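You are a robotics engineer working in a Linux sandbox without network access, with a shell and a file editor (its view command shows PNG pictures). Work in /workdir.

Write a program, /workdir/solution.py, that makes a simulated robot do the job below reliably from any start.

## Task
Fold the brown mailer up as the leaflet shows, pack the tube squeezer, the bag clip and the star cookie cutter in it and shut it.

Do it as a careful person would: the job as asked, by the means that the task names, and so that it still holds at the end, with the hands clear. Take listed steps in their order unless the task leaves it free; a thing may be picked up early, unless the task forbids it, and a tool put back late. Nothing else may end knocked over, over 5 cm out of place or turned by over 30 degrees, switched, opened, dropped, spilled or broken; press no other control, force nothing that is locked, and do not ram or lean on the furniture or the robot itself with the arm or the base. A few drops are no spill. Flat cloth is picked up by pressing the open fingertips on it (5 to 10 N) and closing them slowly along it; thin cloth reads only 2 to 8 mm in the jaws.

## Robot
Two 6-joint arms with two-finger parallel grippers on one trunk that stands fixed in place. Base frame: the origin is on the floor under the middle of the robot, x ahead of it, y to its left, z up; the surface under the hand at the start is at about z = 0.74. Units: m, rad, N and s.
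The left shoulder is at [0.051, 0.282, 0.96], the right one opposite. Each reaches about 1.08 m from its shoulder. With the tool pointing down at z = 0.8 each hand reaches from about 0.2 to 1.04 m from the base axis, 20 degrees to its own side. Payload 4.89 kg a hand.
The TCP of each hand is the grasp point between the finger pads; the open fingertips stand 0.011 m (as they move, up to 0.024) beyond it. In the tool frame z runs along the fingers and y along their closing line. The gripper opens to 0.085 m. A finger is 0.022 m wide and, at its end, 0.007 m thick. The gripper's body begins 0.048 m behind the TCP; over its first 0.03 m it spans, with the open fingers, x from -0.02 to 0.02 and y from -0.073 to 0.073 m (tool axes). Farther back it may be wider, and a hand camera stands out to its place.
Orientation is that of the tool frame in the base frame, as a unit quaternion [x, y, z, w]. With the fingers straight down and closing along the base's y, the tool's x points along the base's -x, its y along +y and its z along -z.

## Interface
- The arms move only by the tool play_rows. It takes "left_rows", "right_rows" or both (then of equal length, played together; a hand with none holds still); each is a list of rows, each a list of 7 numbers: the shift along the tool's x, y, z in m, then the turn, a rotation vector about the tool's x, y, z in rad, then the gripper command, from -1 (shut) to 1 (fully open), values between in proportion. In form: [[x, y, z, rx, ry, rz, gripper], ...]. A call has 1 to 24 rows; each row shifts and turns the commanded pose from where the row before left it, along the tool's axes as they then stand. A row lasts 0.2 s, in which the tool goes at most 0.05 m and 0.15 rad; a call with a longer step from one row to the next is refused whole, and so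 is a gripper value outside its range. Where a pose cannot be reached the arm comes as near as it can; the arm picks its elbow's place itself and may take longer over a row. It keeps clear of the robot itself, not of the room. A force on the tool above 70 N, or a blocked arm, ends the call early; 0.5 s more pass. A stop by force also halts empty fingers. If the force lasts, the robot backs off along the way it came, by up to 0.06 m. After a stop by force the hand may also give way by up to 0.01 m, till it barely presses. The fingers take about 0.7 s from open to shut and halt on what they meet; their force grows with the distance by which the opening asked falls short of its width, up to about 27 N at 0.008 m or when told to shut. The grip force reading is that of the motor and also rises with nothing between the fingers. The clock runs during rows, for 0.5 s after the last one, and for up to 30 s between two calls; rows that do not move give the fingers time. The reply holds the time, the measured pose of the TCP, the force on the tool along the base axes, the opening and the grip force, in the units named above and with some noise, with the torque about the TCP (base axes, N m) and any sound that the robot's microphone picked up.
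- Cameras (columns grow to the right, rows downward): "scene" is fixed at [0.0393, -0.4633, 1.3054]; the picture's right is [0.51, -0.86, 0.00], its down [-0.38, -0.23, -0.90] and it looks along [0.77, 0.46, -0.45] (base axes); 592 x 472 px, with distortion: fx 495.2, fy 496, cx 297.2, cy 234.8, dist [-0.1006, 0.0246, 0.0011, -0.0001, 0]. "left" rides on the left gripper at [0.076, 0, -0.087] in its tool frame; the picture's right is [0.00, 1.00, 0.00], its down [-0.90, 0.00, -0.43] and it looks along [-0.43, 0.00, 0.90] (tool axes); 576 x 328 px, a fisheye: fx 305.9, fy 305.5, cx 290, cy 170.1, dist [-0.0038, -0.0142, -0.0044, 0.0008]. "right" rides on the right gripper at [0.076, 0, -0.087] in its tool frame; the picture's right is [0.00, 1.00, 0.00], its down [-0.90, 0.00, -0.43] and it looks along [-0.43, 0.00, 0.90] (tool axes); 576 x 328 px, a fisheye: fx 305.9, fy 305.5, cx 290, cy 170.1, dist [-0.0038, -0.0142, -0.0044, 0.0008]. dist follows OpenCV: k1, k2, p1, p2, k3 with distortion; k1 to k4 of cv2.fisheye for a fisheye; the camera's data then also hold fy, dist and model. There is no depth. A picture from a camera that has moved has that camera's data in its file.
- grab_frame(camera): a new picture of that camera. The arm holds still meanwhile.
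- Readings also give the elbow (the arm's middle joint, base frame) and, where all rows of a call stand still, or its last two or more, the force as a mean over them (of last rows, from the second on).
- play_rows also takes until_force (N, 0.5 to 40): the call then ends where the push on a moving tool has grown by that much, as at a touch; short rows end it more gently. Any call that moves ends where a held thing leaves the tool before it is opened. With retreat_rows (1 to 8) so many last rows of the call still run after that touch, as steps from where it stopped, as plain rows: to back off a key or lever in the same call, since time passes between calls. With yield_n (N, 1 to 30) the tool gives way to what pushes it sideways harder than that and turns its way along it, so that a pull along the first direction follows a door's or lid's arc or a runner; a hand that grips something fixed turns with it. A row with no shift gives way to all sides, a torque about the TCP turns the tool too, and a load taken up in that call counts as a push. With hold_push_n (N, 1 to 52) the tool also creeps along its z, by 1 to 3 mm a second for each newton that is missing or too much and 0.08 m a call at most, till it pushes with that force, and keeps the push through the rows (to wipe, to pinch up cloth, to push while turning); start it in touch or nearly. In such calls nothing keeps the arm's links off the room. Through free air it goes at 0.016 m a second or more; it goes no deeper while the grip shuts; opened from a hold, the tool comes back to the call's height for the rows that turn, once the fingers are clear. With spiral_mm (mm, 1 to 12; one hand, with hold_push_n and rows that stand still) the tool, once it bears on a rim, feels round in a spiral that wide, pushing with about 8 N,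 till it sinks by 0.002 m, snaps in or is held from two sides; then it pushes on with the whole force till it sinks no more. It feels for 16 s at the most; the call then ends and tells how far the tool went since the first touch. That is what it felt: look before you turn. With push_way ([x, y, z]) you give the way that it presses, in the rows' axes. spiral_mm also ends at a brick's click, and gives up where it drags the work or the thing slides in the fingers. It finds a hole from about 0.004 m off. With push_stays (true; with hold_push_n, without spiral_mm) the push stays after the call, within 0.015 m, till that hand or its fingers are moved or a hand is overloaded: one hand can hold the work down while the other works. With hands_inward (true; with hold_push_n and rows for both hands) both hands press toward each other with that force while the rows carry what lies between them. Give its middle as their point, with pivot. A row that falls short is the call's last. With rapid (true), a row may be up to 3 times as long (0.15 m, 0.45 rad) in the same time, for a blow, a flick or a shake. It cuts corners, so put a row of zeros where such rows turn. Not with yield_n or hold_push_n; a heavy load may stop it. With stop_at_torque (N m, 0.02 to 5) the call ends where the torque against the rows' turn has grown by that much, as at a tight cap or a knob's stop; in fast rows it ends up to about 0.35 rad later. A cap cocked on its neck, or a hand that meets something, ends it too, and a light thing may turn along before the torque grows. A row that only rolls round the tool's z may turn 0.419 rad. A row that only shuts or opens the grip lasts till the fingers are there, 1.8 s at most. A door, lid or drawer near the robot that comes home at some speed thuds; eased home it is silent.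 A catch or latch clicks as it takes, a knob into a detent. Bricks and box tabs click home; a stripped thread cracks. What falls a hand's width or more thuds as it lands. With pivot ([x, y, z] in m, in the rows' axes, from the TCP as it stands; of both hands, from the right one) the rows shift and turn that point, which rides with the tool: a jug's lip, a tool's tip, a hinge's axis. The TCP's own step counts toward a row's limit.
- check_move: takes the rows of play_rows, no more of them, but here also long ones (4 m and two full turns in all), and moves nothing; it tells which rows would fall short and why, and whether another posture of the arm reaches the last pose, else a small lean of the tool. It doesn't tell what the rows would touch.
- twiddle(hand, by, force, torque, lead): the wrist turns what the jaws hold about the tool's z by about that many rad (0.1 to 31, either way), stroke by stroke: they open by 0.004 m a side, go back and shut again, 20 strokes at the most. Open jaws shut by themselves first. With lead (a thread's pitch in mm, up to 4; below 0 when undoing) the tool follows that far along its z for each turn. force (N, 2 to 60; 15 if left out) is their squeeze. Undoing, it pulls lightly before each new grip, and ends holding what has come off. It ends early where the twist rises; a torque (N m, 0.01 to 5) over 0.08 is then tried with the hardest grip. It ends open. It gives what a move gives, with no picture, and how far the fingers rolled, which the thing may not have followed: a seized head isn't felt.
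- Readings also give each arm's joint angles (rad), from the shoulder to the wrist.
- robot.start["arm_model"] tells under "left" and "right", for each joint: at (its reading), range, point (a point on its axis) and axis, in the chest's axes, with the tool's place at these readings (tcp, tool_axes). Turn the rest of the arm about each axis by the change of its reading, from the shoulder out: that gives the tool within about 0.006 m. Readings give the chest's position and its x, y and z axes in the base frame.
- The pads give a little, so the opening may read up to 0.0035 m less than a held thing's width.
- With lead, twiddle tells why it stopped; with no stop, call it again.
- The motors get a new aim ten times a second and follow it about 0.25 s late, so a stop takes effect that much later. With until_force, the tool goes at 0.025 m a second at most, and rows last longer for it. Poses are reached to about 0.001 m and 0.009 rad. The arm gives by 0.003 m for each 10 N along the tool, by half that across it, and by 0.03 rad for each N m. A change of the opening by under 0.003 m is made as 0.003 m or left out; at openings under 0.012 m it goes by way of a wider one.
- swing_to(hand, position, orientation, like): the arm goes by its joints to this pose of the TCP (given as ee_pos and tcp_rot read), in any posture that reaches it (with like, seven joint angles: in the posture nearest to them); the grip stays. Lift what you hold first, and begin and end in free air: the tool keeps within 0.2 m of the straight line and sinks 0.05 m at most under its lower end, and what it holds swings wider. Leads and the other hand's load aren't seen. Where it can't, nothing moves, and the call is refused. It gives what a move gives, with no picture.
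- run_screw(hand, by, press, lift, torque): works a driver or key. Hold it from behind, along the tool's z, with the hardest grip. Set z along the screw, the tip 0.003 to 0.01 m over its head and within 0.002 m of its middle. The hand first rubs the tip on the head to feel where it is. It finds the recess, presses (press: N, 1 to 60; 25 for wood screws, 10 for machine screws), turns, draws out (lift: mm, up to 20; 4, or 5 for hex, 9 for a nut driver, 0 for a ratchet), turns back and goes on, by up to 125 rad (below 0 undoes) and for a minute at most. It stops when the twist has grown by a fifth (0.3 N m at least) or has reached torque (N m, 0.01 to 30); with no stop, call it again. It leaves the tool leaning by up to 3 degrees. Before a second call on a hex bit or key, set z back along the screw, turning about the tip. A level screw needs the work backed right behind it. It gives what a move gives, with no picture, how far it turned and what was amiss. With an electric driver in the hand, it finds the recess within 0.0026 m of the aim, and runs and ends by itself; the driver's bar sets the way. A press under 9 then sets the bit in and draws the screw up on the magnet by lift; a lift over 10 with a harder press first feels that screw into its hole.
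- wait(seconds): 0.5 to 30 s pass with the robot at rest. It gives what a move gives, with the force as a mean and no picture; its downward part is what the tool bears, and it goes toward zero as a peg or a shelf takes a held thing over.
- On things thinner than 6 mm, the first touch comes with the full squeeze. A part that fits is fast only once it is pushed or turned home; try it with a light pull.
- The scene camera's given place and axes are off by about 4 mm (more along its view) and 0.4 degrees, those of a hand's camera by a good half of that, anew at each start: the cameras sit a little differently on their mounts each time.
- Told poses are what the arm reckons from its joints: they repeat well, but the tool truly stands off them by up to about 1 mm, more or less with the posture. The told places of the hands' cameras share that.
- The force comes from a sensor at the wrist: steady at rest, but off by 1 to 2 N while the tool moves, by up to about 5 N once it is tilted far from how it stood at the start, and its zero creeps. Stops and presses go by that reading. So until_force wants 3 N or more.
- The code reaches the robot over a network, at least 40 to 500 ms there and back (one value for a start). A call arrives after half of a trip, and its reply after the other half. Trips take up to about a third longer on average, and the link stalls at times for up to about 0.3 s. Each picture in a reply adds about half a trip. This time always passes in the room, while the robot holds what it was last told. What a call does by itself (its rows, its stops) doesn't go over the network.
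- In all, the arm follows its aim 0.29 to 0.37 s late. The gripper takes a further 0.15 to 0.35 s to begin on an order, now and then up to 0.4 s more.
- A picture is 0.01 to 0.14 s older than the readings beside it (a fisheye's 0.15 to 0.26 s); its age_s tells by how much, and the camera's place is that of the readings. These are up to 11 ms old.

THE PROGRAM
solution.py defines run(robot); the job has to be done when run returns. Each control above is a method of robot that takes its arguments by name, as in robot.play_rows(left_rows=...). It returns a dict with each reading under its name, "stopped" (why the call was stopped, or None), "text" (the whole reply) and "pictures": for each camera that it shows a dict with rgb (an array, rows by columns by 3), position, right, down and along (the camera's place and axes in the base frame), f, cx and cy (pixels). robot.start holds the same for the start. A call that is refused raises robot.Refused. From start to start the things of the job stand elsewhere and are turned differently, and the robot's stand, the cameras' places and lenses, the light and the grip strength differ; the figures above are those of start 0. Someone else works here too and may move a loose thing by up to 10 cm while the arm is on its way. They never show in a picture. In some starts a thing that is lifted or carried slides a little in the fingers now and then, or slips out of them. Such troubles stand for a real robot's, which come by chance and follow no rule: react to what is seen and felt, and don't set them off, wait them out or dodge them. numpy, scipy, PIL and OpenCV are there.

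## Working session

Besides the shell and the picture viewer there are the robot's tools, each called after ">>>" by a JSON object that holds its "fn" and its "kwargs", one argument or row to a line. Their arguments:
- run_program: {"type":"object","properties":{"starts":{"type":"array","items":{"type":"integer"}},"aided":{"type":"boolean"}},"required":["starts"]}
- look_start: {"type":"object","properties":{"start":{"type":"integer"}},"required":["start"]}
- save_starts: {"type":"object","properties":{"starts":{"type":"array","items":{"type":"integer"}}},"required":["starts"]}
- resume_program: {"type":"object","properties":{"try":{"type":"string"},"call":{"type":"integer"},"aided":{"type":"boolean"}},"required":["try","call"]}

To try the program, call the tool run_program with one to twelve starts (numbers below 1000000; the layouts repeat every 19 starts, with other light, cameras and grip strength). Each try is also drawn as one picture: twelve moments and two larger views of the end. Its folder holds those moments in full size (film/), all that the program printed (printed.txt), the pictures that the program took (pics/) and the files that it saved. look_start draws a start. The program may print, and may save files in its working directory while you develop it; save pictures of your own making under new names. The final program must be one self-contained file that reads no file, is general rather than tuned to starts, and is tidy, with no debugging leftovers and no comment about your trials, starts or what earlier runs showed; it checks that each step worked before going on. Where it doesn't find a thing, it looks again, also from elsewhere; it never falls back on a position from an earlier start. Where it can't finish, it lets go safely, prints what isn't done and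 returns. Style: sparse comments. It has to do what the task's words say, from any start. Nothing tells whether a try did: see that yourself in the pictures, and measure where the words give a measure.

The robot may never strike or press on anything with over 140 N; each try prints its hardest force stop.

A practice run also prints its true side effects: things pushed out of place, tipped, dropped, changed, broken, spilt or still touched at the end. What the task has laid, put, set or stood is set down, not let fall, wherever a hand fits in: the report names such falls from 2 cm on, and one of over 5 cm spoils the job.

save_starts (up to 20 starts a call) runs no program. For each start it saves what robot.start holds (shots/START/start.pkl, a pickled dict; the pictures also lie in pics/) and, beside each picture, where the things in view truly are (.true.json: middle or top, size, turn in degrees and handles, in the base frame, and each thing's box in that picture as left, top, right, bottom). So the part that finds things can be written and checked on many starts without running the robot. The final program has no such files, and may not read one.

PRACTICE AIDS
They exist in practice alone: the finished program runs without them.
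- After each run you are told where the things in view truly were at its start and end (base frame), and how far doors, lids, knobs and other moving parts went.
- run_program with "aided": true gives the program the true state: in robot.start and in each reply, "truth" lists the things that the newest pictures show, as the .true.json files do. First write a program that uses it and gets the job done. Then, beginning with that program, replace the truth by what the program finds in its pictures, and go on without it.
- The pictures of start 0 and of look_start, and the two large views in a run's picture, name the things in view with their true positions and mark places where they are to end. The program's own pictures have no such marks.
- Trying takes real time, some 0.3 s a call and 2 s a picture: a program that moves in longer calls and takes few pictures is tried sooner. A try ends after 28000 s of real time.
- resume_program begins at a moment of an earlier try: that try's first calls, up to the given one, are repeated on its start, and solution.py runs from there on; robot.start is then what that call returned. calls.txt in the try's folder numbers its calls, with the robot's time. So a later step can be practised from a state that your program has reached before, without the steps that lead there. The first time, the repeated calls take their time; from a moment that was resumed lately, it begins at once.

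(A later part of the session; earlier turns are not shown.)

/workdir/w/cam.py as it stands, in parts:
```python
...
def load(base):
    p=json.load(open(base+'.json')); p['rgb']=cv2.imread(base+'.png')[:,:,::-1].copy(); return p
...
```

```bash
cd /workdir; ls; ls w runs; cat w/base.py; echo ------; tail -n 60 solution.py
```

```text
pics
runs
shots
solution.py
start0
w
runs:
002_start0
003_start4
004_start4
005_start4
006_start4
007_start4
008_start4
009_start4
010_start4
011_start4
012_start4
013_start4

w:
a.png
b.png
base.py
cam.py
m0.png
m12.png
m18.png
m6.png
pr.sh
tab.py
import numpy as np, cv2, pickle, time
from scipy.spatial.transform import Rotation as Rot
np.set_printoptions(precision=1,suppress=True,linewidth=200)
HANDS=('left','right')
def rv(v): return Rot.from_rotvec(np.asarray(v,float)).as_matrix()
def rx(d): return rv([np.radians(d),0,0])
def ry(d): return rv([0,np.radians(d),0])
def rz(d): return rv([0,0,np.radians(d)])
def unit(v):
    v=np.asarray(v,float); return v/np.linalg.norm(v)
def frame(z,x):
    z=unit(z); x=np.asarray(x,float); x=unit(x-z*(x@z)); return np.column_stack([x,np.cross(z,x),z])
def tip_len(w):
    y=0.037-(0.085-w)/2
    return 0.011+np.sqrt(0.0575**2-y*y)-0.044
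class Bot:
    """Poses are of the fingertips' middle, in the box frame, mm."""
    def __init__(s,robot):
        s.r=robot; s.last=robot.start; s.T={}
        s.w={h:robot.start[h+'_gripper_width']*1000 for h in HANDS}
        s.w={h:0 if w<1.5 else min(w,85) for h,w in s.w.items()}
        s.cmd={h:s.meas(h) for h in HANDS}
        s.note(robot.start)
        s.o=np.zeros(3); s.B=np.eye(3)
    def note(s,r):
        for t in r.get('truth',[]): s.T[t['name'].replace('brown mailer ','')]=t
    def boxframe(s):
        m=s.T['brown mailer']; s.o=np.array([*m['centre'][:2],0.74]); s.B=rz(m['yaw'])
    def meas(s,h):
        return np.array(s.last[h+'_ee_pos'],float), Rot.from_quat(s.last[h+'_tcp_rot']).as_matrix()
    def tcp(s,p,R,w):
        R=s.B@R; return s.o+s.B@np.asarray(p,float)/1000-R[:,2]*tip_len(w/1000),R
    def tip(s,h,cmd=False):
        p,R=s.cmd[h] if cmd else s.meas(h)
        w=s.w[h]/1000 if cmd else min(s.last[h+'_gripper_width'],.085)
        return s.B.T@(p+R[:,2]*tip_len(w)-s.o)*1000, s.B.T@R
    def force(s,h): return s.B.T@np.array(s.last.get(h+'_mean force',s.last[h+'_contact_force']))
    def move(s,left=None,right=None,v=45,wmax=0.14,hold=0,**k):
        paths={h:p for h,p in(('left',left),('right',right)) if p is not None}
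        paths={h:(p if isinstance(p,list) else [p]) for h,p in paths.items()}
        N=max(len(p) for p in paths.values())
        cur={h:(*s.tip(h,True),s.w[h]) for h in paths}
        seq={h:[] for h in paths}
        for i in range(N):
            tg={}
            for h,p in paths.items():
                q=p[min(i,len(p)-1)]
                tg[h]=(np.asarray(q[0],float),q[1],q[2] if len(q)>2 else cur[h][2])
            n=1
            for h in paths:
                a,b=cur[h],tg[h]
                ang=Rot.from_matrix(a[1].T@b[1]).magnitude()
                n=max(n,np.ceil((np.linalg.norm(b[0]-a[0])+24*ang)/v-1e-6),np.ceil(ang/wmax),np.ceil(abs(a[2]-b[2])/22))
            for h in paths:
                a,b=cur[h],tg[h]; d=Rot.from_matrix(a[1].T@b[1]).as_rotvec()
                for t in np.arange(1,n+1)/n:
                    w=a[2]+(b[2]-a[2])*t
                    seq[h].append((*s.tcp(a[0]+(b[0]-a[0])*t,a[1]@rv(d*t),w),w))
                cur[h]=b
        for h in paths: seq[h]+= [seq[h][-1]]*hold
        M=len(next(iter(seq.values())))
        for i in range(0,M,24):
            kw={}
            for h in paths:
                p,R=s.cmd[h]; rows=[]
                for q,Q,w in seq[h][i:i+24]:
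                    rows.append([float(x) for x in(*(R.T@(q-p)),*Rot.from_matrix(R.T@Q).as_rotvec(),np.clip(w/42.5-1,-1,1))]); p,R=q,Q
                kw[h+'_rows']=rows; s.cmd[h]=(p,R); s.w[h]=w
            s.last=s.r.play_rows(**kw,**k); s.note(s.last)
            ex=[l for l in s.last['text'].split('\n') if not l.startswith(('time_s','left_','right_','chest','left joints','right joints'))]
            if ex: print('NOTE',[e.replace('the force on the tool changed by as much as was asked; the commanded pose now lies on the row\'s line, as far along as the tool got','touch') for e in ex])
            if s.last['stopped'] or 'hold_push_n' in k:
                for h in paths: s.cmd[h]=s.meas(h)
                if s.last['stopped']: break
            for h in paths:
                e=np.linalg.norm(s.meas(h)[0]-s.cmd[h][0])
                if e>0.003+0.0004*np.linalg.norm(s.last[h+'_contact_force']):
                    print('RESYNC',h,e); s.cmd[h]=s.meas(h)
        return s.last
    def snap(s,c):
        r=s.r.grab_frame(camera=c); s.note(r); return r
    def rep(s,tag='',parts=(),hands=HANDS):
        o=f"{tag} t={s.last['time_s']:.0f}"
        for h in hands: o+=f" {h[0]}:{s.tip(h)[0]} F{s.force(h)} w{s.last[h+'_gripper_width']*1000:.0f}"
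        for p in parts: o+=f" {''.join(w[0] for w in p.split())}={s.T.get(p,{}).get('now')}"
        print(o)
DOWN=frame([0,0,-1],[0,-1,0])
Z=np.array([0,0,1.0])
def sc(a): a=np.radians(a); return np.sin(a),np.cos(a)
class Crease:
    """hinge point, outward direction of the flat panel, its length, parent's inner normal"""
    def __init__(s,h,out,L,up=Z): s.h=np.array(h,float); s.out=np.array(out,float); s.L=L; s.up=np.array(up,float)
    def u(s,a): sn,cs=sc(a); return cs*s.out+sn*s.up
    def n(s,a): return s.u(a+90)
    def tool(s,tilt,xdir):
        z=-s.u(90-tilt); return frame(z,xdir)
    def corner(s,a,tilt,depth):
        if a>=90-tilt: return s.h+(s.L-depth)*s.u(a)-1.5*s.n(a)
        return s.h+s.L*s.u(a)-1.5*s.n(a)-depth*s.u(90-tilt)
    def pad(s,c,tilt,xdir,W):
        return (c+W/2*s.n(90-tilt),s.tool(tilt,xdir),W)
    def push(s,a,tilt,depth,xdir,W): return s.pad(s.corner(a,tilt,depth),tilt,xdir,W)
def press(b,h,p,R,w,mm=9):
    p=np.array(p,float)
    b.move(**{h:(p+[0,0,15],R,w)})
    b.move(**{h:(p+[0,0,-5],R,w)},until_force=8,v=1.5)
    b.move(**{h:(b.tip(h,True)[0]+[0,0,-mm],R)},hold=2)
def prise(b,h,c,xdir,P,top=22,F=7):
    W=40; H=(h,)
    at=lambda r,z: c.pad(c.h+c.out*r+Z*(z-c.h[2]),8,xdir,W)
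    b.move(**{h:at(c.L+7,30)})
    b.move(**{h:at(c.L+7,5)},hold=2); f0=b.force(h)
    for z in np.arange(1,-4,-0.7):
        b.move(**{h:at(c.L+7,z)},hold=2)
        if b.force(h)[2]-f0[2]>1.0: break
    for r in np.arange(c.L+1,c.L-12,-1.5):
        b.move(**{h:at(r,z)},hold=2)
        if (b.force(h)-f0)@c.out>F: break
    b.rep(f'in {r} {z:.1f}',P,H)
    b.move(**{h:[at(r-c.L*(1-sc(a)[1]),z+c.L*sc(a)[0]) for a in np.linspace(0,top,7)[1:]]},hold=2); b.rep('lift',P,H)
    b.move(**{h:at(c.L+8,z+c.L*sc(top)[0]-5)},hold=2); b.rep('free',P,H)
    return z
def side(c,corner,tilt,W,flip=1):
    z=-c.u(90-tilt); n=c.n(90-tilt)
    return (corner-11*n,frame(z,-n*flip),W)
def prise2(b,h,c,P,top=22,F=8,W=85,flip=1,steps=6,slow=False):
    H=(h,)
    at=lambda r,z: side(c,c.h+c.out*r+Z*(z-c.h[2]),0,W,flip)
    b.move(**{h:at(c.L+5,30)})
    b.move(**{h:at(c.L+5,5)},hold=2); f0=b.force(h)
    for z in np.arange(1,-4,-0.7):
        b.move(**{h:at(c.L+5,z)},hold=2)
        if b.force(h)[2]-f0[2]>1.5: break
    b.rep(f'table {z:.1f}',P,H)
    for r in np.arange(c.L+1,c.L-12,-1.0):
        b.move(**{h:at(r,z)},hold=2); b.rep(f'in {r}',P,H)
        if (b.force(h)-f0)@c.out>F: break
    path=[at(r-c.L*(1-sc(a)[1]),z+c.L*sc(a)[0]) for a in np.linspace(0,top,steps+1)[1:]]
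    if slow:
        for q in path: b.move(**{h:q},hold=2); b.rep('lift',P,H)
    else: b.move(**{h:path},hold=2); b.rep('lift',P,H)
    b.move(**{h:at(c.L+8,z+c.L*sc(top)[0]-5)},hold=2); b.rep('free',P,H)
    return z
def press(b,h,p,R,w,mm=9,side=(0,0,0)):
    p=np.array(p,float)
    b.move(**{h:(p+[0,0,15],R,w)})
    b.move(**{h:(p+[0,0,-5],R,w)},until_force=8,v=1.5)
    b.move(**{h:(b.tip(h,True)[0]+[0,0,-mm]+np.array(side),R)},hold=2)
def prise2(b,h,c,P,top=22,F=8,W=85,flip=1,steps=6,slow=False):
    H=HANDS
    at=lambda r,z: side(c,c.h+c.out*r+Z*(z-c.h[2]),0,W,flip)
    b.move(**{h:at(c.L+5,30)})
    b.move(**{h:at(c.L+5,5)},hold=2); f0=b.force(h)
    for z in np.arange(1,-4,-0.7):
        b.move(**{h:at(c.L+5,z)},hold=2)
        if b.force(h)[2]-f0[2]>1.5: break
    b.rep(f'table {z:.1f}',P,H)
    for r in np.arange(c.L+1,c.L-12,-1.0):
        b.move(**{h:at(r,z)},hold=2); b.rep(f'in {r}',P,H)
        if (b.force(h)-f0)@c.out>F: break
    path=[at(r-c.L*(1-sc(a)[1]),z+c.L*sc(a)[0]) for a in (1,2,3,4,6,8,12,16,20,25)]
    for q in path: b.move(**{h:q},hold=2); b.rep('lift',P,H)
    b.move(**{h:at(c.L+8,z+c.L*sc(top)[0]-5)},hold=2); b.rep('free',P,H)
    return z
------
    b.rep(f'table {z:.1f}',P,H)
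    for r in np.arange(c.L+1,c.L-12,-1.0):
        b.move(**{h:at(r,z)},hold=2); b.rep(f'in {r}',P,H)
        if (b.force(h)-f0)@c.out>F: break
    path=[at(r-c.L*(1-sc(a)[1]),z+c.L*sc(a)[0]) for a in np.linspace(0,top,steps+1)[1:]]
    if slow:
        for q in path: b.move(**{h:q},hold=2); b.rep('lift',P,H)
    else: b.move(**{h:path},hold=2); b.rep('lift',P,H)
    b.move(**{h:at(c.L+8,z+c.L*sc(top)[0]-5)},hold=2); b.rep('free',P,H)
    return z
def press(b,h,p,R,w,mm=9,side=(0,0,0)):
    p=np.array(p,float)
    b.move(**{h:(p+[0,0,15],R,w)})
    b.move(**{h:(p+[0,0,-5],R,w)},until_force=8,v=1.5)
    b.move(**{h:(b.tip(h,True)[0]+[0,0,-mm]+np.array(side),R)},hold=2)
def prise2(b,h,c,P,top=22,F=8,W=85,flip=1,steps=6,slow=False):
    H=HANDS
    at=lambda r,z: side(c,c.h+c.out*r+Z*(z-c.h[2]),0,W,flip)
    b.move(**{h:at(c.L+5,30)})
    b.move(**{h:at(c.L+5,5)},hold=2); f0=b.force(h)
    for z in np.arange(1,-4,-0.7):
        b.move(**{h:at(c.L+5,z)},hold=2)
        if b.force(h)[2]-f0[2]>1.5: break
    b.rep(f'table {z:.1f}',P,H)
    for r in np.arange(c.L+1,c.L-12,-1.0):
        b.move(**{h:at(r,z)},hold=2); b.rep(f'in {r}',P,H)
        if (b.force(h)-f0)@c.out>F: break
    path=[at(r-c.L*(1-sc(a)[1]),z+c.L*sc(a)[0]) for a in (1,2,3,4,6,8,12,16,20,25)]
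    for q in path: b.move(**{h:q},hold=2); b.rep('lift',P,H)
    b.move(**{h:at(c.L+8,z+c.L*sc(top)[0]-5)},hold=2); b.rep('free',P,H)
    return z
def run(robot):
    b=Bot(robot); b.snap('scene'); b.boxframe()
    c=Crease([0,-51.5,1.5],[0,-1,0],62.5)
    P=('front wall',); H=('right',)
    def q(a):
        tilt=np.interp(a,[5,25,90,150],[0,30,30,10]); depth=np.clip(5+(a-15)*0.3,5,12)
        return side(c,c.corner(a,tilt,depth)-c.out*np.interp(a,[15,45],[4,0]),tilt,85)
    def sweep(a0,a1):
        n=int(abs(a1-a0)/6)+1
        b.move(right=[q(a) for a in np.linspace(a0,a1,n+1)],hold=2)
        b.rep(f'to {a1}',P,H)
    def wait(t):
        t0=time.time()
        while t>0:
            b.last=robot.wait(seconds=min(t,30)); b.note(b.last); t-=30
        b.rep(f'wait real {time.time()-t0:.1f}',P,H)
    b.rep('start',P)
    for t in (30,60,120):
        sweep(40,90); wait(t); sweep(90,40)
    wait(30)
    b.move(right=([60,-130,60],DOWN,85))
    L=ry(-25)@frame([0,0,-1],[-1,0,0])
    b.move(left=([0,12,40],b.tip('left')[1],85))
    b.move(left=([-190,0,60],L,60))
    press(b,'left',[-180,0,5],L,60,10,[2,0,0]); b.rep('hold'); b.snap('scene'); b.boxframe()
    for top in (120,145,170):
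        sweep(45,top); sweep(top,50)
        sweep(45,top); wait(30); sweep(top,50)
    b.snap('scene')
```

>>> {"fn": "resume_program", "kwargs": {
  "try": "013_start4",
  "call": 43,
  "aided": true
}}

```text
start 4: the program ran to its end; ended at 532 s after 39 calls; force stops 0; side effects: post mailer front is still touched; post mailer left inner is still touched; picture: runs/014_start4/film.png
truly, at the start (base frame, m): brown mailer middle [0.616, -0.037, 0.741], turned -101.0 degrees; tube squeezer middle [0.724, -0.266, 0.748], turned 28.0 degrees; brown mailer inside top [0.62, -0.038, 0.743], turned -101.0 degrees; bag clip middle [0.76, 0.167, 0.748], turned 44.0 degrees; star cookie cutter middle [0.602, 0.307, 0.748], turned 109.0 degrees; brown mailer right inner wall middle [0.58, -0.228, 0.741], turned to -0.0 degrees (shut 90.0, open 0.0); brown mailer right wall top middle [0.586, -0.194, 0.741], turned to -0.0 degrees (shut 90.0, open 0.0); brown mailer right front ear middle [0.515, -0.133, 0.741], turned to -0.0 degrees (shut 90.0, open 0.0); brown mailer right outer wall middle [0.593, -0.16, 0.741], turned to -0.0 degrees (shut 90.0, open 0.0); brown mailer left inner wall middle [0.653, 0.153, 0.741], turned to -0.0 degrees (shut 90.0, open 0.0); brown mailer right back ear middle [0.675, -0.163, 0.741], turned to 0.0 degrees (shut 90.0, open 0.0); brown mailer left wall top middle [0.647, 0.119, 0.741], turned to -0.0 degrees (shut 90.0, open 0.0); brown mailer left front ear middle [0.558, 0.088, 0.741], turned to -0.0 degrees (shut 90.0, open 0.0); brown mailer left outer wall middle [0.64, 0.085, 0.741], turned to -0.0 degrees (shut 90.0, open 0.0); brown mailer front wall middle [0.535, -0.022, 0.741], turned to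 0.0 degrees (shut 90.0, open 0.0); brown mailer left back ear middle [0.718, 0.058, 0.741], turned to 0.0 degrees (shut 90.0, open 0.0)
truly, at the end (base frame, m): brown mailer middle [0.629, -0.04, 0.741], turned -98.0 degrees; tube squeezer middle [0.724, -0.266, 0.748], turned 28.0 degrees; brown mailer inside top [0.633, -0.041, 0.743], turned -98.0 degrees; bag clip middle [0.76, 0.167, 0.748], turned 44.0 degrees; star cookie cutter middle [0.602, 0.307, 0.748], turned 109.0 degrees; brown mailer front wall middle [0.603, -0.037, 0.76], turned to 143.5 degrees (shut 90.0, open 0.0); brown mailer left inner wall middle [0.655, 0.152, 0.741], turned to 0.0 degrees (shut 90.0, open 0.0); brown mailer left wall top middle [0.65, 0.118, 0.741], turned to -0.0 degrees (shut 90.0, open 0.0); brown mailer left outer wall middle [0.646, 0.083, 0.741], turned to 0.0 degrees (shut 90.0, open 0.0); brown mailer left front ear middle [0.608, 0.071, 0.771], turned to -38.5 degrees (shut 90.0, open 0.0); brown mailer right front ear middle [0.579, -0.142, 0.771], turned to -38.5 degrees (shut 90.0, open 0.0); brown mailer left back ear middle [0.725, 0.06, 0.742], turned to 0.1 degrees (shut 90.0, open 0.0); brown mailer back wall middle [0.711, -0.052, 0.742], turned to 0.0 degrees (shut 90.0, open 0.0); brown mailer right outer wall middle [0.612, -0.164, 0.742], turned to 0.4 degrees (shut 90.0, open 0.0); brown mailer right back ear middle [0.694, -0.163, 0.742], turned to 0.2 degrees (shut 90.0, open 0.0); brown mailer right wall top middle [0.607, -0.199, 0.742], turned to 0.0 degrees (shut 90.0, open 0.0)
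truly, parts that move: brown mailer right inner wall turns from 90 (shut) to 0 (open) degrees: -0 at the start, -0 to -0 on the way, -0 at the end; brown mailer right wall top turns from 90 (shut) to 0 (open) degrees: -0 at the start, -0 to 0.1 on the way, 0 at the end; brown mailer right front ear turns from 90 (shut) to 0 (open) degrees: -0 at the start, -68 to -0 on the way, -38.5 at the end; brown mailer right outer wall turns from 90 (shut) to 0 (open) degrees: -0 at the start, -0 to 0.5 on the way, 0.4 at the end; brown mailer left inner wall turns from 90 (shut) to 0 (open) degrees: -0 at the start, -0 to 0.6 on the way, 0 at the end; brown mailer right back ear turns from 90 (shut) to 0 (open) degrees: 0 at the start, 0 to 0.2 on the way, 0.2 at the end; brown mailer left wall top turns from 90 (shut) to 0 (open) degrees: -0 at the start, -0.6 to -0 on the way, -0 at the end; brown mailer left front ear turns from 90 (shut) to 0 (open) degrees: -0 at the start, -68 to -0 on the way, -38.5 at the end
start t=108 l:[-0.9 10.4  7.2] F[-0.1  4.7 22.1] w85 r:[  -0.5 -112.1   16.2] F[ 0.5 -0.1 -0.5] w85 fw=49.9
to 90 t=112 r:[  0.1 -63.8  46.5] F[-1.1 -2.9 -1.1] w85 fw=88.7
wait real 44.4 t=142 r:[  0.2 -63.9  46.5] F[-0.7 -2.8 -1.3] w85 fw=88.7
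to 40 t=146 r:[   0.1 -103.8   24.4] F[ 0.1  0.  -0.6] w85 fw=51.2
to 90 t=149 r:[  0.2 -64.   46.4] F[-0.4 -3.1 -0.9] w85 fw=88.7
wait real 91.2 t=210 r:[  0.4 -63.9  46.4] F[-0.4 -3.2 -1. ] w85 fw=88.9
to 40 t=214 r:[  -0.  -103.4   24.8] F[-0.6 -0.  -0.3] w85 fw=51.3
to 90 t=217 r:[  0.4 -63.5  46.5] F[ 0.3 -3.4 -0.3] w85 fw=89.2
wait real 149.8 t=340 r:[  0.3 -63.5  46.5] F[-0.3 -3.5 -0. ] w85 fw=89.2
to 40 t=343 r:[   0.4 -103.5   24.9] F[ 0.1  0.2 -0.1] w85 fw=51.5
wait real 30.8 t=374 r:[   0.4 -103.5   24.9] F[-0.   0.3  0. ] w85 fw=51.5
RESYNC left 0.010407918900619857
NOTE ['stopped in row 14 (left hand): touch']
hold t=386 l:[-179.3    1.6    6.5] F[-2.4 -3.5 23.2] w54 r:[  60.3 -130.3   60.3] F[-0.1 -0.3 -0.5] w85
to 120 t=391 r:[  0.5 -38.9  43.3] F[-0.9 -4.1 -0.4] w85 fw=116.8
to 50 t=395 r:[  0.7 -95.9  32.9] F[-0.2 -0.6 -0.1] w85 fw=60.8
to 120 t=399 r:[  0.8 -38.7  43.8] F[-1.4 -3.6  0.5] w85 fw=116.7
wait real 32.5 t=430 r:[  0.3 -38.5  43.4] F[ 0.9 -2.4  1.4] w85 fw=116.9
to 50 t=434 r:[  0.7 -96.4  33.6] F[ 0.3  0.4 -0.5] w85 fw=68.9
to 145 t=439 r:[  0.1 -22.4  33. ] F[-0.7 -6.2  5.1] w85 fw=138.7
to 50 t=443 r:[  0.1 -96.3  33.3] F[-0.1  0.1 -0.3] w85 fw=76.2
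to 145 t=448 r:[  0.2 -23.2  32.7] F[-0.5 -5.4  4.1] w85 fw=138.3
wait real 29.9 t=479 r:[  0.4 -22.8  32.4] F[-0.5 -4.   3.5] w85 fw=138.8
to 50 t=484 r:[  0.5 -96.7  33.5] F[ 0.1  0.  -0.1] w85 fw=82.5
to 170 t=489 r:[ -1.5 -14.6  25.5] F[  0.1 -14.2  31.6] w87 fw=147.3
NOTE ['stopped in row 7 (right hand): the held thing left the tool; the commanded pose is now the measured one']
to 50 t=492 r:[  0.5 -23.9  33.7] F[ 0.8 -1.1  1.2] w85 fw=134.6
to 170 t=499 r:[ -2.5 -12.8  21. ] F[-2.4 -7.5 23.7] w87 fw=150.0
wait real 33.1 t=529 r:[ -1.2 -11.8  14. ] F[-2.2  0.3 10.9] w87 fw=159.5
NOTE ['stopped in row 5 (right hand): the held thing left the tool; the commanded pose is now the measured one']
to 50 t=531 r:[  0.3 -19.1  25.2] F[ 0.7 -0.6  0.7] w85 fw=143.6
```

View /workdir/start0/pics/000_scene.png

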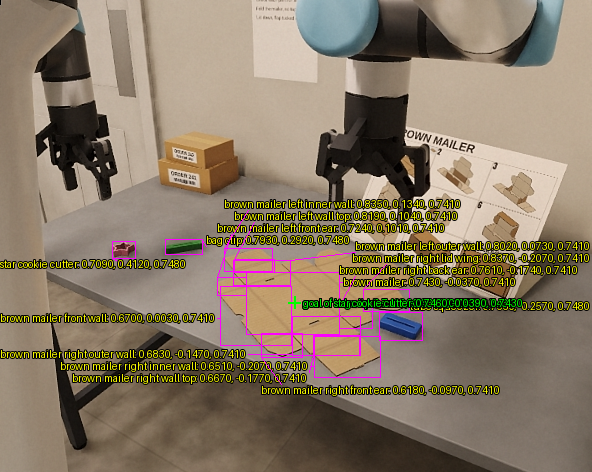

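```bash
cd /workdir; cat w/tab.py; cat w/cam.py; python3 - <<'E'
import pickle,json,numpy as np
np.set_printoptions(precision=4,suppress=True)
s=pickle.load(open('shots/0/start.pkl','rb'))
print(s.keys())
print(json.dumps(s['arm_model'],default=str)[:3000])
for n in range(19):
    s=pickle.load(open(f'shots/{n}/start.pkl','rb'))
    print(n,s['left_joint angles'],s['right_joint angles'],s['left_ee_pos'],s['right_ee_pos'])
E
```

```text
import json,numpy as np,pickle
for i in range(19):
    T={}
    for c in ['scene','left','right']:
        for t in json.load(open(f'shots/{i}/pics/000_{c}.true.json'))['things']: T[t['name']]=t
    d=pickle.load(open(f'shots/{i}/start.pkl','rb'))
    print(i, 'chest',d['chest position'],d['chest axes'][0],'L',d['left_ee_pos'],'R',d['right_ee_pos'], 'cam',d['pictures']['scene']['position'])
    for n in ['brown mailer','brown mailer inside','tube squeezer','bag clip','star cookie cutter']:
        if n in T: t=T[n]; print('    ',n,t.get('centre',t.get('top')),t['size'],t['yaw'])
    if i==0: pass
    print('    other',[n for n in T if not n.startswith('brown') and n not in ['tube squeezer','bag clip','star cookie cutter']])
import numpy as np, cv2, json, pickle
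def project(pic,P):
    P=np.asarray(P,float); d=P-np.asarray(pic['position'])
    x=d@np.asarray(pic['right']); y=d@np.asarray(pic['down']); z=d@np.asarray(pic['along'])
    k=pic.get('dist',[0]*5)
    if pic.get('model')=='fisheye':
        r=np.hypot(x,y)+1e-12; t=np.arctan2(r,z); t2=t*t
        s=t*(1+t2*(k[0]+t2*(k[1]+t2*(k[2]+t2*k[3]))))/r; a,b=x*s,y*s
    else:
        x,y=x/z,y/z; r2=x*x+y*y; s=1+r2*(k[0]+r2*(k[1]+r2*k[4]))
        a=x*s+2*k[2]*x*y+k[3]*(r2+2*x*x); b=y*s+k[2]*(r2+2*y*y)+2*k[3]*x*y
    return np.stack([pic['cx']+pic['f']*a,pic['cy']+pic.get('fy',pic['f'])*b],-1)
def load(base):
    p=json.load(open(base+'.json')); p['rgb']=cv2.imread(base+'.png')[:,:,::-1].copy(); return p
def ortho(pic,c,yaw,xr,yr,res,z=0.743):
    X,Y=np.meshgrid(np.arange(xr[0],xr[1],res),np.arange(yr[1],yr[0],-res))
    cs,sn=np.cos(yaw),np.sin(yaw)
    P=np.stack([c[0]+cs*X-sn*Y,c[1]+sn*X+cs*Y,X*0+z],-1)
    uv=project(pic,P).astype(np.float32)
    return cv2.remap(pic['rgb'],uv[...,0],uv[...,1],cv2.INTER_CUBIC)
dict_keys(['stopped', 'text', 'time_s', 'left_ee_pos', 'left_tcp_rot', 'left_contact_force', 'left_torque', 'left_gripper_width', 'left_finger_force', 'left_joint angles', 'left_elbow', 'right_ee_pos', 'right_tcp_rot', 'right_contact_force', 'right_torque', 'right_gripper_width', 'right_finger_force', 'right_joint angles', 'right_elbow', 'chest position', 'chest axes', 'pictures', 'arm_model'])
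{"left": {"at": [0.06213, 0.06562, 0.0, 1.89909, 1.96611, 1.5701, 0.06161], "range": [[-2.96706, 2.96706], [-1.65806, 1.95477], [0.0, 0.0], [0.03491, 2.86234], [-1.15192, 4.76475], [-2.96706, 2.96706], [-3.05433, 3.05433]], "point": [[0.06, 0.42, 0.0], [0.0514, 0.2823, 0.0], [0.0514, 0.2823, 0.0], [0.0874, 0.4113, 0.4241], [0.4487, 0.3888, 0.2736], [0.4408, 0.262, 0.2736], [0.5407, 0.2558, 0.1738]], "axis": [[0.0, 0.0, -1.0], [0.0621, 0.9981, 0.0], [0.0, 0.0, 0.0], [0.0621, 0.9981, 0.0], [-0.0621, -0.9981, 0.0], [0.9981, -0.0621, 0.0013], [-0.0013, 0.0008, 1.0]], "slides": [false, false, false, false, false, false, false], "tcp": [0.5409, 0.2557, 0.0317], "tool_axes": [[-1.0, 0.0005, -0.0013], [0.0005, 1.0, -0.0008], [0.0013, -0.0008, -1.0]]}, "right": {"at": [0.07697, 0.17436, 0.0, 1.63939, 1.81165, 1.57167, 0.07767], "range": [[-2.96706, 2.96706], [-1.65806, 1.95477], [0.0, 0.0], [0.03491, 2.86234], [-1.15192, 4.76475], [-2.96706, 2.96706], [-3.05433, 3.05433]], "point": [[0.06, -0.42, 0.0], [0.0494, -0.2824, 0.0], [0.0494, -0.2824, 0.0], [0.133, -0.4074, 0.4186], [0.5123, -0.3781, 0.3242], [0.5026, -0.2515, 0.3242], [0.6021, -0.2439, 0.224]], "axis": [[0.0, 0.0, 1.0], [-0.0768, 0.997, 0.0], [0.0, 0.0, 0.0], [-0.0768, 0.997, 0.0], [0.0768, -0.997, 0.0], [-0.997, -0.0768, 0.0022], [-0.0021, -0.0011, -1.0]], "slides": [false, false, false, false, false, false, false], "tcp": [0.6018, -0.2441, 0.082], "tool_axes": [[-1.0, 0.0007, 0.0021], [0.0007, 1.0, -0.0011], [-0.0021, -0.0011, -1.0]]}}
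0 [0.063, 0.066, 0.0, 1.899, 1.965, 1.571, 0.061] [0.077, 0.175, 0.0, 1.639, 1.812, 1.573, 0.077] [0.5409, 0.2556, 0.9917] [0.6018, -0.2442, 1.0418]
1 [0.14, -0.014, 0.0, 1.785, 1.773, 1.571, 0.138] [0.082, 0.293, 0.0, 1.665, 1.958, 1.571, 0.082] [0.5151, 0.2204, 1.0643] [0.6329, -0.2387, 0.9769]
2 [-0.36, 0.216, 0.0, 1.651, 1.869, 1.569, -0.358] [0.342, 0.19, 0.0, 1.517, 1.709, 1.571, 0.342] [0.6376, 0.4932, 1.018] [0.5509, -0.1026, 1.0816]
3 [-0.134, 0.271, 0.0, 1.436, 1.707, 1.571, -0.134] [0.229, 0.281, 0.0, 1.499, 1.78, 1.569, 0.229] [0.6744, 0.3677, 1.0744] [0.6153, -0.1533, 1.0445]
4 [0.136, 0.188, 0.0, 1.571, 1.758, 1.571, 0.136] [0.133, 0.002, 0.0, 1.862, 1.864, 1.571, 0.133] [0.601, 0.2108, 1.0625] [0.5139, -0.2239, 1.0298]
5 [-0.014, 0.131, 0.0, 1.759, 1.89, 1.571, -0.014] [0.272, 0.344, 0.0, 1.408, 1.751, 1.571, 0.272] [0.5893, 0.2928, 1.0159] [0.6292, -0.1219, 1.0476]
6 [-0.147, 0.047, 0.0, 1.824, 1.871, 1.571, -0.147] [0.302, 0.162, 0.0, 1.634, 1.798, 1.567, 0.305] [0.5684, 0.3596, 1.0266] [0.5465, -0.1274, 1.0497]
7 [-0.148, 0.265, 0.0, 1.513, 1.778, 1.571, -0.147] [0.258, 0.099, 0.0, 1.621, 1.723, 1.573, 0.258] [0.6682, 0.3749, 1.0478] [0.5382, -0.1551, 1.0819]
8 [0.035, 0.056, 0.0, 1.857, 1.913, 1.571, 0.035] [0.101, 0.143, 0.0, 1.618, 1.763, 1.573, 0.103] [0.548, 0.2684, 1.011] [0.5893, -0.2314, 1.0644]
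9 [-0.152, -0.063, 0.0, 1.873, 1.81, 1.571, -0.152] [0.312, 0.202, 0.0, 1.717, 1.922, 1.573, 0.311] [0.5292, 0.3562, 1.0497] [0.5464, -0.1227, 0.9997]
10 [-0.101, -0.072, 0.0, 1.953, 1.88, 1.573, -0.105] [0.089, 0.267, 0.0, 1.436, 1.703, 1.571, 0.089] [0.5137, 0.3323, 1.022] [0.6465, -0.233, 1.0758]
11 [0.175, 0.044, 0.0, 1.827, 1.871, 1.571, 0.173] [0.175, 0.152, 0.0, 1.628, 1.782, 1.571, 0.175] [0.5225, 0.2027, 1.0264] [0.5761, -0.1928, 1.0563]
12 [-0.068, 0.363, 0.0, 1.391, 1.756, 1.571, -0.068] [0.22, 0.239, 0.0, 1.738, 1.979, 1.571, 0.218] [0.7043, 0.3299, 1.0433] [0.5782, -0.1676, 0.9756]
13 [0.056, 0.136, 0.0, 1.833, 1.972, 1.569, 0.058] [-0.017, 0.175, 0.0, 1.805, 1.981, 1.571, -0.017] [0.5713, 0.2571, 0.9867] [0.5959, -0.2952, 0.9808]
14 [0.183, 0.157, 0.0, 1.613, 1.768, 1.571, 0.183] [0.182, 0.093, 0.0, 1.902, 1.991, 1.571, 0.182] [0.5767, 0.1877, 1.0604] [0.5238, -0.1984, 0.9801]
15 [0.08, 0.045, 0.0, 1.777, 1.822, 1.569, 0.079] [0.188, 0.382, 0.0, 1.447, 1.829, 1.571, 0.188] [0.5467, 0.2465, 1.0448] [0.6612, -0.169, 1.0125]
16 [-0.323, -0.108, 0.0, 1.895, 1.785, 1.571, -0.325] [0.361, 0.236, 0.0, 1.597, 1.833, 1.571, 0.361] [0.5167, 0.4319, 1.0567] [0.5532, -0.0902, 1.0301]
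17 [-0.297, 0.204, 0.0, 1.588, 1.792, 1.573, -0.297] [0.41, 0.305, 0.0, 1.581, 1.888, 1.571, 0.41] [0.6427, 0.4581, 1.0482] [0.5577, -0.0577, 1.0015]
18 [-0.222, -0.148, 0.0, 1.946, 1.798, 1.571, -0.222] [0.216, 0.347, 0.0, 1.553, 1.901, 1.571, 0.216] [0.4983, 0.3813, 1.0506] [0.6321, -0.1565, 0.9902]
```

```bash
cd /workdir; python3 w/tab.py | head -80; python3 -c "
import json
d=json.load(open('shots/4/pics/000_scene.true.json'))
print(type(d))
for t in (d if isinstance(d,list) else d.get('things',d)): print(json.dumps(t)[:300])
" | cut -c1-260 | head -30
```

```text
0 chest [-0.0001, 0.0, 0.96] [1.0, -0.0002, 0.0] L [0.5409, 0.2556, 0.9917] R [0.6018, -0.2442, 1.0418] cam [ 0.0393 -0.4633  1.3054]
     brown mailer [0.743, -0.037, 0.741] [0.186, 0.103, 0.003] -118.0
     brown mailer inside [0.746, -0.039, 0.743] [0.142, 0.076] -118.0
     tube squeezer [0.766, -0.257, 0.748] [0.072, 0.034, 0.016] -93.0
     bag clip [0.793, 0.292, 0.748] [0.086, 0.022, 0.016] -39.0
     star cookie cutter [0.709, 0.412, 0.748] [0.053, 0.051, 0.016] -161.0
    other []
1 chest [0.0, -0.0, 0.9599] [1.0, -0.0002, 0.0] L [0.5151, 0.2204, 1.0643] R [0.6329, -0.2387, 0.9769] cam [-0.2468  0.4125  1.3364]
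     brown mailer [0.62, -0.101, 0.741] [0.186, 0.103, 0.003] 35.0
     brown mailer inside [0.617, -0.098, 0.743] [0.142, 0.076] 35.0
     tube squeezer [0.498, -0.389, 0.748] [0.072, 0.034, 0.016] -64.0
     bag clip [0.554, 0.353, 0.748] [0.086, 0.022, 0.016] 174.0
     star cookie cutter [0.583, 0.205, 0.748] [0.053, 0.051, 0.016] -36.0
    other []
2 chest [0.0, 0.0, 0.9601] [1.0, -0.0002, 0.0] L [0.6376, 0.4932, 1.018] R [0.5509, -0.1026, 1.0816] cam [0.2337 0.9851 1.0762]
     brown mailer [0.468, 0.055, 0.741] [0.186, 0.103, 0.003] -83.0
     brown mailer inside [0.472, 0.055, 0.743] [0.142, 0.076] -83.0
     tube squeezer [0.561, -0.269, 0.748] [0.072, 0.034, 0.016] -170.0
     bag clip [0.688, 0.27, 0.748] [0.086, 0.022, 0.016] -71.0
     star cookie cutter [0.464, 0.381, 0.748] [0.053, 0.051, 0.016] -159.0
    other ['stock carton']
3 chest [-0.0001, -0.0, 0.9601] [1.0, -0.0002, 0.0] L [0.6744, 0.3677, 1.0744] R [0.6153, -0.1533, 1.0445] cam [-0.0072  0.0023  1.5027]
     brown mailer [0.754, 0.107, 0.741] [0.186, 0.103, 0.003] -109.0
     brown mailer inside [0.757, 0.106, 0.743] [0.142, 0.076] -109.0
     tube squeezer [0.659, -0.201, 0.748] [0.072, 0.034, 0.016] 51.0
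     bag clip [0.699, 0.361, 0.748] [0.086, 0.022, 0.016] 95.0
     star cookie cutter [0.581, 0.178, 0.748] [0.053, 0.051, 0.016] 116.0
    other []
4 chest [0.0001, 0.0, 0.9601] [1.0, -0.0002, 0.0] L [0.601, 0.2108, 1.0625] R [0.5139, -0.2239, 1.0298] cam [0.2177 0.7407 1.2666]
     brown mailer [0.616, -0.037, 0.741] [0.186, 0.103, 0.003] -101.0
     brown mailer inside [0.62, -0.038, 0.743] [0.142, 0.076] -101.0
     tube squeezer [0.724, -0.266, 0.748] [0.072, 0.034, 0.016] 28.0
     bag clip [0.76, 0.167, 0.748] [0.086, 0.022, 0.016] 44.0
     star cookie cutter [0.602, 0.307, 0.748] [0.053, 0.051, 0.016] 109.0
    other []
5 chest [-0.0001, 0.0001, 0.9599] [1.0, -0.0002, 0.0] L [0.5893, 0.2928, 1.0159] R [0.6292, -0.1219, 1.0476] cam [0.2009 0.751  1.2443]
     brown mailer [0.494, 0.082, 0.741] [0.186, 0.103, 0.003] -110.0
     brown mailer inside [0.498, 0.081, 0.743] [0.142, 0.076] -110.0
     tube squeezer [0.51, -0.353, 0.748] [0.072, 0.034, 0.016] -133.0
     bag clip [0.578, 0.367, 0.748] [0.086, 0.022, 0.016] -178.0
     star cookie cutter [0.771, 0.164, 0.748] [0.053, 0.051, 0.016] 139.0
    other ['leaflet']
6 chest [-0.0001, -0.0, 0.96] [1.0, -0.0002, 0.0] L [0.5684, 0.3596, 1.0266] R [0.5465, -0.1274, 1.0497] cam [ 0.0038 -0.6069  1.2949]
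     brown mailer [0.696, 0.016, 0.741] [0.186, 0.103, 0.003] -83.0
     brown mailer inside [0.7, 0.017, 0.743] [0.142, 0.076] -83.0
     tube squeezer [0.569, -0.184, 0.748] [0.072, 0.034, 0.016] 91.0
     bag clip [0.828, 0.282, 0.748] [0.086, 0.022, 0.016] 165.0
     star cookie cutter [0.693, 0.47, 0.748] [0.053, 0.051, 0.016] -11.0
    other []
7 chest [0.0001, -0.0001, 0.9598] [1.0, 0.0, 0.0] L [0.6682, 0.3749, 1.0478] R [0.5382, -0.1551, 1.0819] cam [ 0.0714 -0.6475  1.6072]
     brown mailer [0.629, 0.033, 0.741] [0.186, 0.103, 0.003] 118.0
     brown mailer inside [0.625, 0.031, 0.743] [0.142, 0.076] 118.0
     tube squeezer [0.529, -0.361, 0.748] [0.072, 0.034, 0.016] -150.0
     bag clip [0.487, 0.233, 0.748] [0.086, 0.022, 0.016] -147.0
     star cookie cutter [0.487, 0.339, 0.748] [0.053, 0.051, 0.016] 162.0
    other ['stock carton']
8 chest [-0.0001, -0.0002, 0.96] [1.0, -0.0002, 0.0] L [0.548, 0.2684, 1.011] R [0.5893, -0.2314, 1.0644] cam [-0.0786  0.6185  1.2033]
     brown mailer [0.548, -0.023, 0.741] [0.186, 0.103, 0.003] -93.0
     brown mailer inside [0.552, -0.024, 0.743] [0.142, 0.076] -93.0
     tube squeezer [0.465, -0.336, 0.748] [0.072, 0.034, 0.016] -26.0
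     bag clip [0.684, 0.178, 0.748] [0.086, 0.022, 0.016] -75.0
     star cookie cutter [0.411, 0.117, 0.748] [0.053, 0.051, 0.016] 159.0
    other []
9 chest [-0.0, 0.0001, 0.9602] [1.0, -0.0002, 0.0] L [0.5292, 0.3562, 1.0497] R [0.5464, -0.1227, 0.9997] cam [-0.0587  1.0724  1.1601]
     brown mailer [0.701, 0.119, 0.741] [0.186, 0.103, 0.003] 143.0
     brown mailer inside [0.699, 0.116, 0.743] [0.142, 0.076] 143.0
     tube squeezer [0.616, -0.274, 0.748] [0.072, 0.034, 0.016] 8.0
     bag clip [0.861, 0.299, 0.748] [0.086, 0.022, 0.016] -26.0
     star cookie cutter [0.541, 0.358, 0.748] [0.053, 0.051, 0.016] -160.0
    other []
10 chest [0.0, -0.0001, 0.9599] [1.0, -0.0002, 0.0] L [0.5137, 0.3323, 1.022] R [0.6465, -0.233, 1.0758] cam [0.1578 0.8013 1.1833]
     brown mailer [0.528, 0.024, 0.741] [0.186, 0.103, 0.003] -97.0
     brown mailer inside [0.532, 0.023, 0.743] [0.142, 0.076] -97.0
     tube squeezer [0.598, -0.262, 0.748] [0.072, 0.034, 0.016] -103.0
     bag clip [0.601, 0.336, 0.748] [0.086, 0.022, 0.016] -73.0
     star cookie cutter [0.688, 0.19, 0.748] [0.053, 0.051, 0.016] -95.0
    other ['leaflet']
11 chest [0.0002, 0.0002, 0.9601] [1.0, -0.0002, 0.0] L [0.5225, 0.2027, 1.0264] R [0.5761, -0.1928, 1.0563] cam [0.2339 1.4917 1.4246]
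     brown mailer [0.731, -0.002, 0.741] [0.186, 0.103, 0.003] -70.0
     brown mailer inside [0.735, -0.001, 0.743] [0.142, 0.076] -70.0
<class 'dict'>
{"name": "brown mailer", "centre": [0.616, -0.037, 0.741], "size": [0.186, 0.103, 0.003], "yaw": -101.0, "tilt": 0, "foot_top_z": [0.74, 0.743], "box": [250, 239, 357, 299]}
{"name": "tube squeezer", "centre": [0.724, -0.266, 0.748], "size": [0.072, 0.034, 0.016], "yaw": 28.0, "tilt": 0, "foot_top_z": [0.74, 0.756], "box": [294, 200, 326, 213]}
{"name": "brown mailer inside", "top": [0.62, -0.038, 0.743], "size": [0.142, 0.076], "yaw": -101.0}
{"name": "bag clip", "centre": [0.76, 0.167, 0.748], "size": [0.086, 0.022, 0.016], "yaw": 44.0, "tilt": 0, "foot_top_z": [0.74, 0.756], "box": [146, 288, 199, 309]}
{"name": "star cookie cutter", "centre": [0.602, 0.307, 0.748], "size": [0.053, 0.051, 0.016], "yaw": 109.0, "tilt": 0, "foot_top_z": [0.74, 0.756], "box": [181, 363, 220, 398]}
{"name": "brown mailer right inner wall", "centre": [0.58, -0.228, 0.741], "handles": [[0.575, -0.251, 0.741]], "moves": "turns", "axis": [-0.98, 0.19, 0.0], "pivot": [0.585, -0.198, 0.741], "now": -0.0, "shut_open": [90.0, 0.0], "box": [336, 218, 389, 242]}
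{"name": "brown mailer right wall top", "centre": [0.586, -0.194, 0.741], "moves": "turns", "axis": [-0.98, 0.19, 0.0], "pivot": [0.587, -0.191, 0.741], "now": -0.0, "shut_open": [90.0, 0.0], "box": [334, 227, 375, 242]}
{"name": "brown mailer right front ear", "centre": [0.515, -0.133, 0.741], "handles": [[0.516, -0.15, 0.741]], "moves": "turns", "axis": [-0.98, 0.19, 0.0], "pivot": [0.517, -0.11, 0.741], "now": -0.0, "shut_open": [90.0, 0.0], "box": [357, 248, 389, 266]}
{"name": "brown mailer right outer wall", "centre": [0.593, -0.16, 0.741], "moves": "turns", "axis": [-0.98, 0.19, 0.0], "pivot": [0.599, -0.129, 0.741], "now": -0.0, "shut_open": [90.0, 0.0], "box": [315, 228, 375, 256]}
{"name": "brown mailer left inner wall", "centre": [0.653, 0.153, 0.741], "handles": [[0.658, 0.176, 0.741]], "moves": "turns", "axis": [0.98, -0.19, 0.0], "pivot": [0.647, 0.123, 0.741], "now": -0.0, "shut_open": [90.0, 0.0], "box": [198, 295, 266, 335]}
{"name": "brown mailer right back ear", "centre": [0.675, -0.163, 0.741], "handles": [[0.668, -0.179, 0.741]], "moves": "turns", "axis": [-0.98, 0.19, 0.0], "pivot": [0.682, -0.142, 0.741], "now": 0.0, "shut_open": [90.0, 0.0], "box": [290, 225, 324, 240]}
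{"name": "brown mailer left wall top", "centre": [0.647, 0.119, 0.741], "moves": "turns", "axis": [0.98, -0.19, 0.0], "pivot": [0.646, 0.116, 0.741], "now": -0.0, "shut_open": [90.0, 0.0], "box": [224, 294, 268, 318]}
{"name": "brown mailer left front ear", "centre": [0.558, 0.088, 0.741], "handles": [[0.565, 0.104, 0.741]], "moves": "turns", "axis": [0.98, -0.19, 0.0], "pivot": [0.551, 0.067, 0.741], "now": -0.0, "shut_open": [90.0, 0.0], "box": [281, 298, 325, 322]}
{"name": "brown mailer left outer wall", "centre": [0.64, 0.085, 0.741], "moves": "turns", "axis": [0.98, -0.19, 0.0], "pivot": [0.634, 0.054, 0.741], "now": -0.0, "shut_open": [90.0, 0.0], "box": [225, 278, 296, 317]}
{"name": "brown mailer front wall", "centre": [0.535, -0.022, 0.741], "moves": "turns", "axis": [0.19, 0.98, 0.0], "pivot": [0.566, -0.028, 0.741], "now": 0.0, "shut_open": [90.0, 0.0], "box": [296, 256, 384, 313]}
{"name": "brown mailer left back ear", "centre": [0.718, 0.058, 0.741], "handles": [[0.717, 0.075, 0.741]], "moves": "turns", "axis": [0.98, -0.19, 0.0], "pivot": [0.716, 0.035, 0.741], "now": 0.0, "shut_open": [90.0, 0.0], "box": [215, 266, 250, 288]}Exception ignored on flushing sys.stdout:
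BrokenPipeError: [Errno 32] Broken pipe
```

```bash
cd /workdir; python3 - <<'E'
import cv2,numpy as np
ims=[]
for n in (0,4,9,13):
    ims.append(np.hstack([cv2.imread(f'shots/{n}/pics/000_{c}.png') for c in ('left','right')]))
cv2.imwrite('w/a.png',np.vstack(ims))
E
```

```text
(no output)
```

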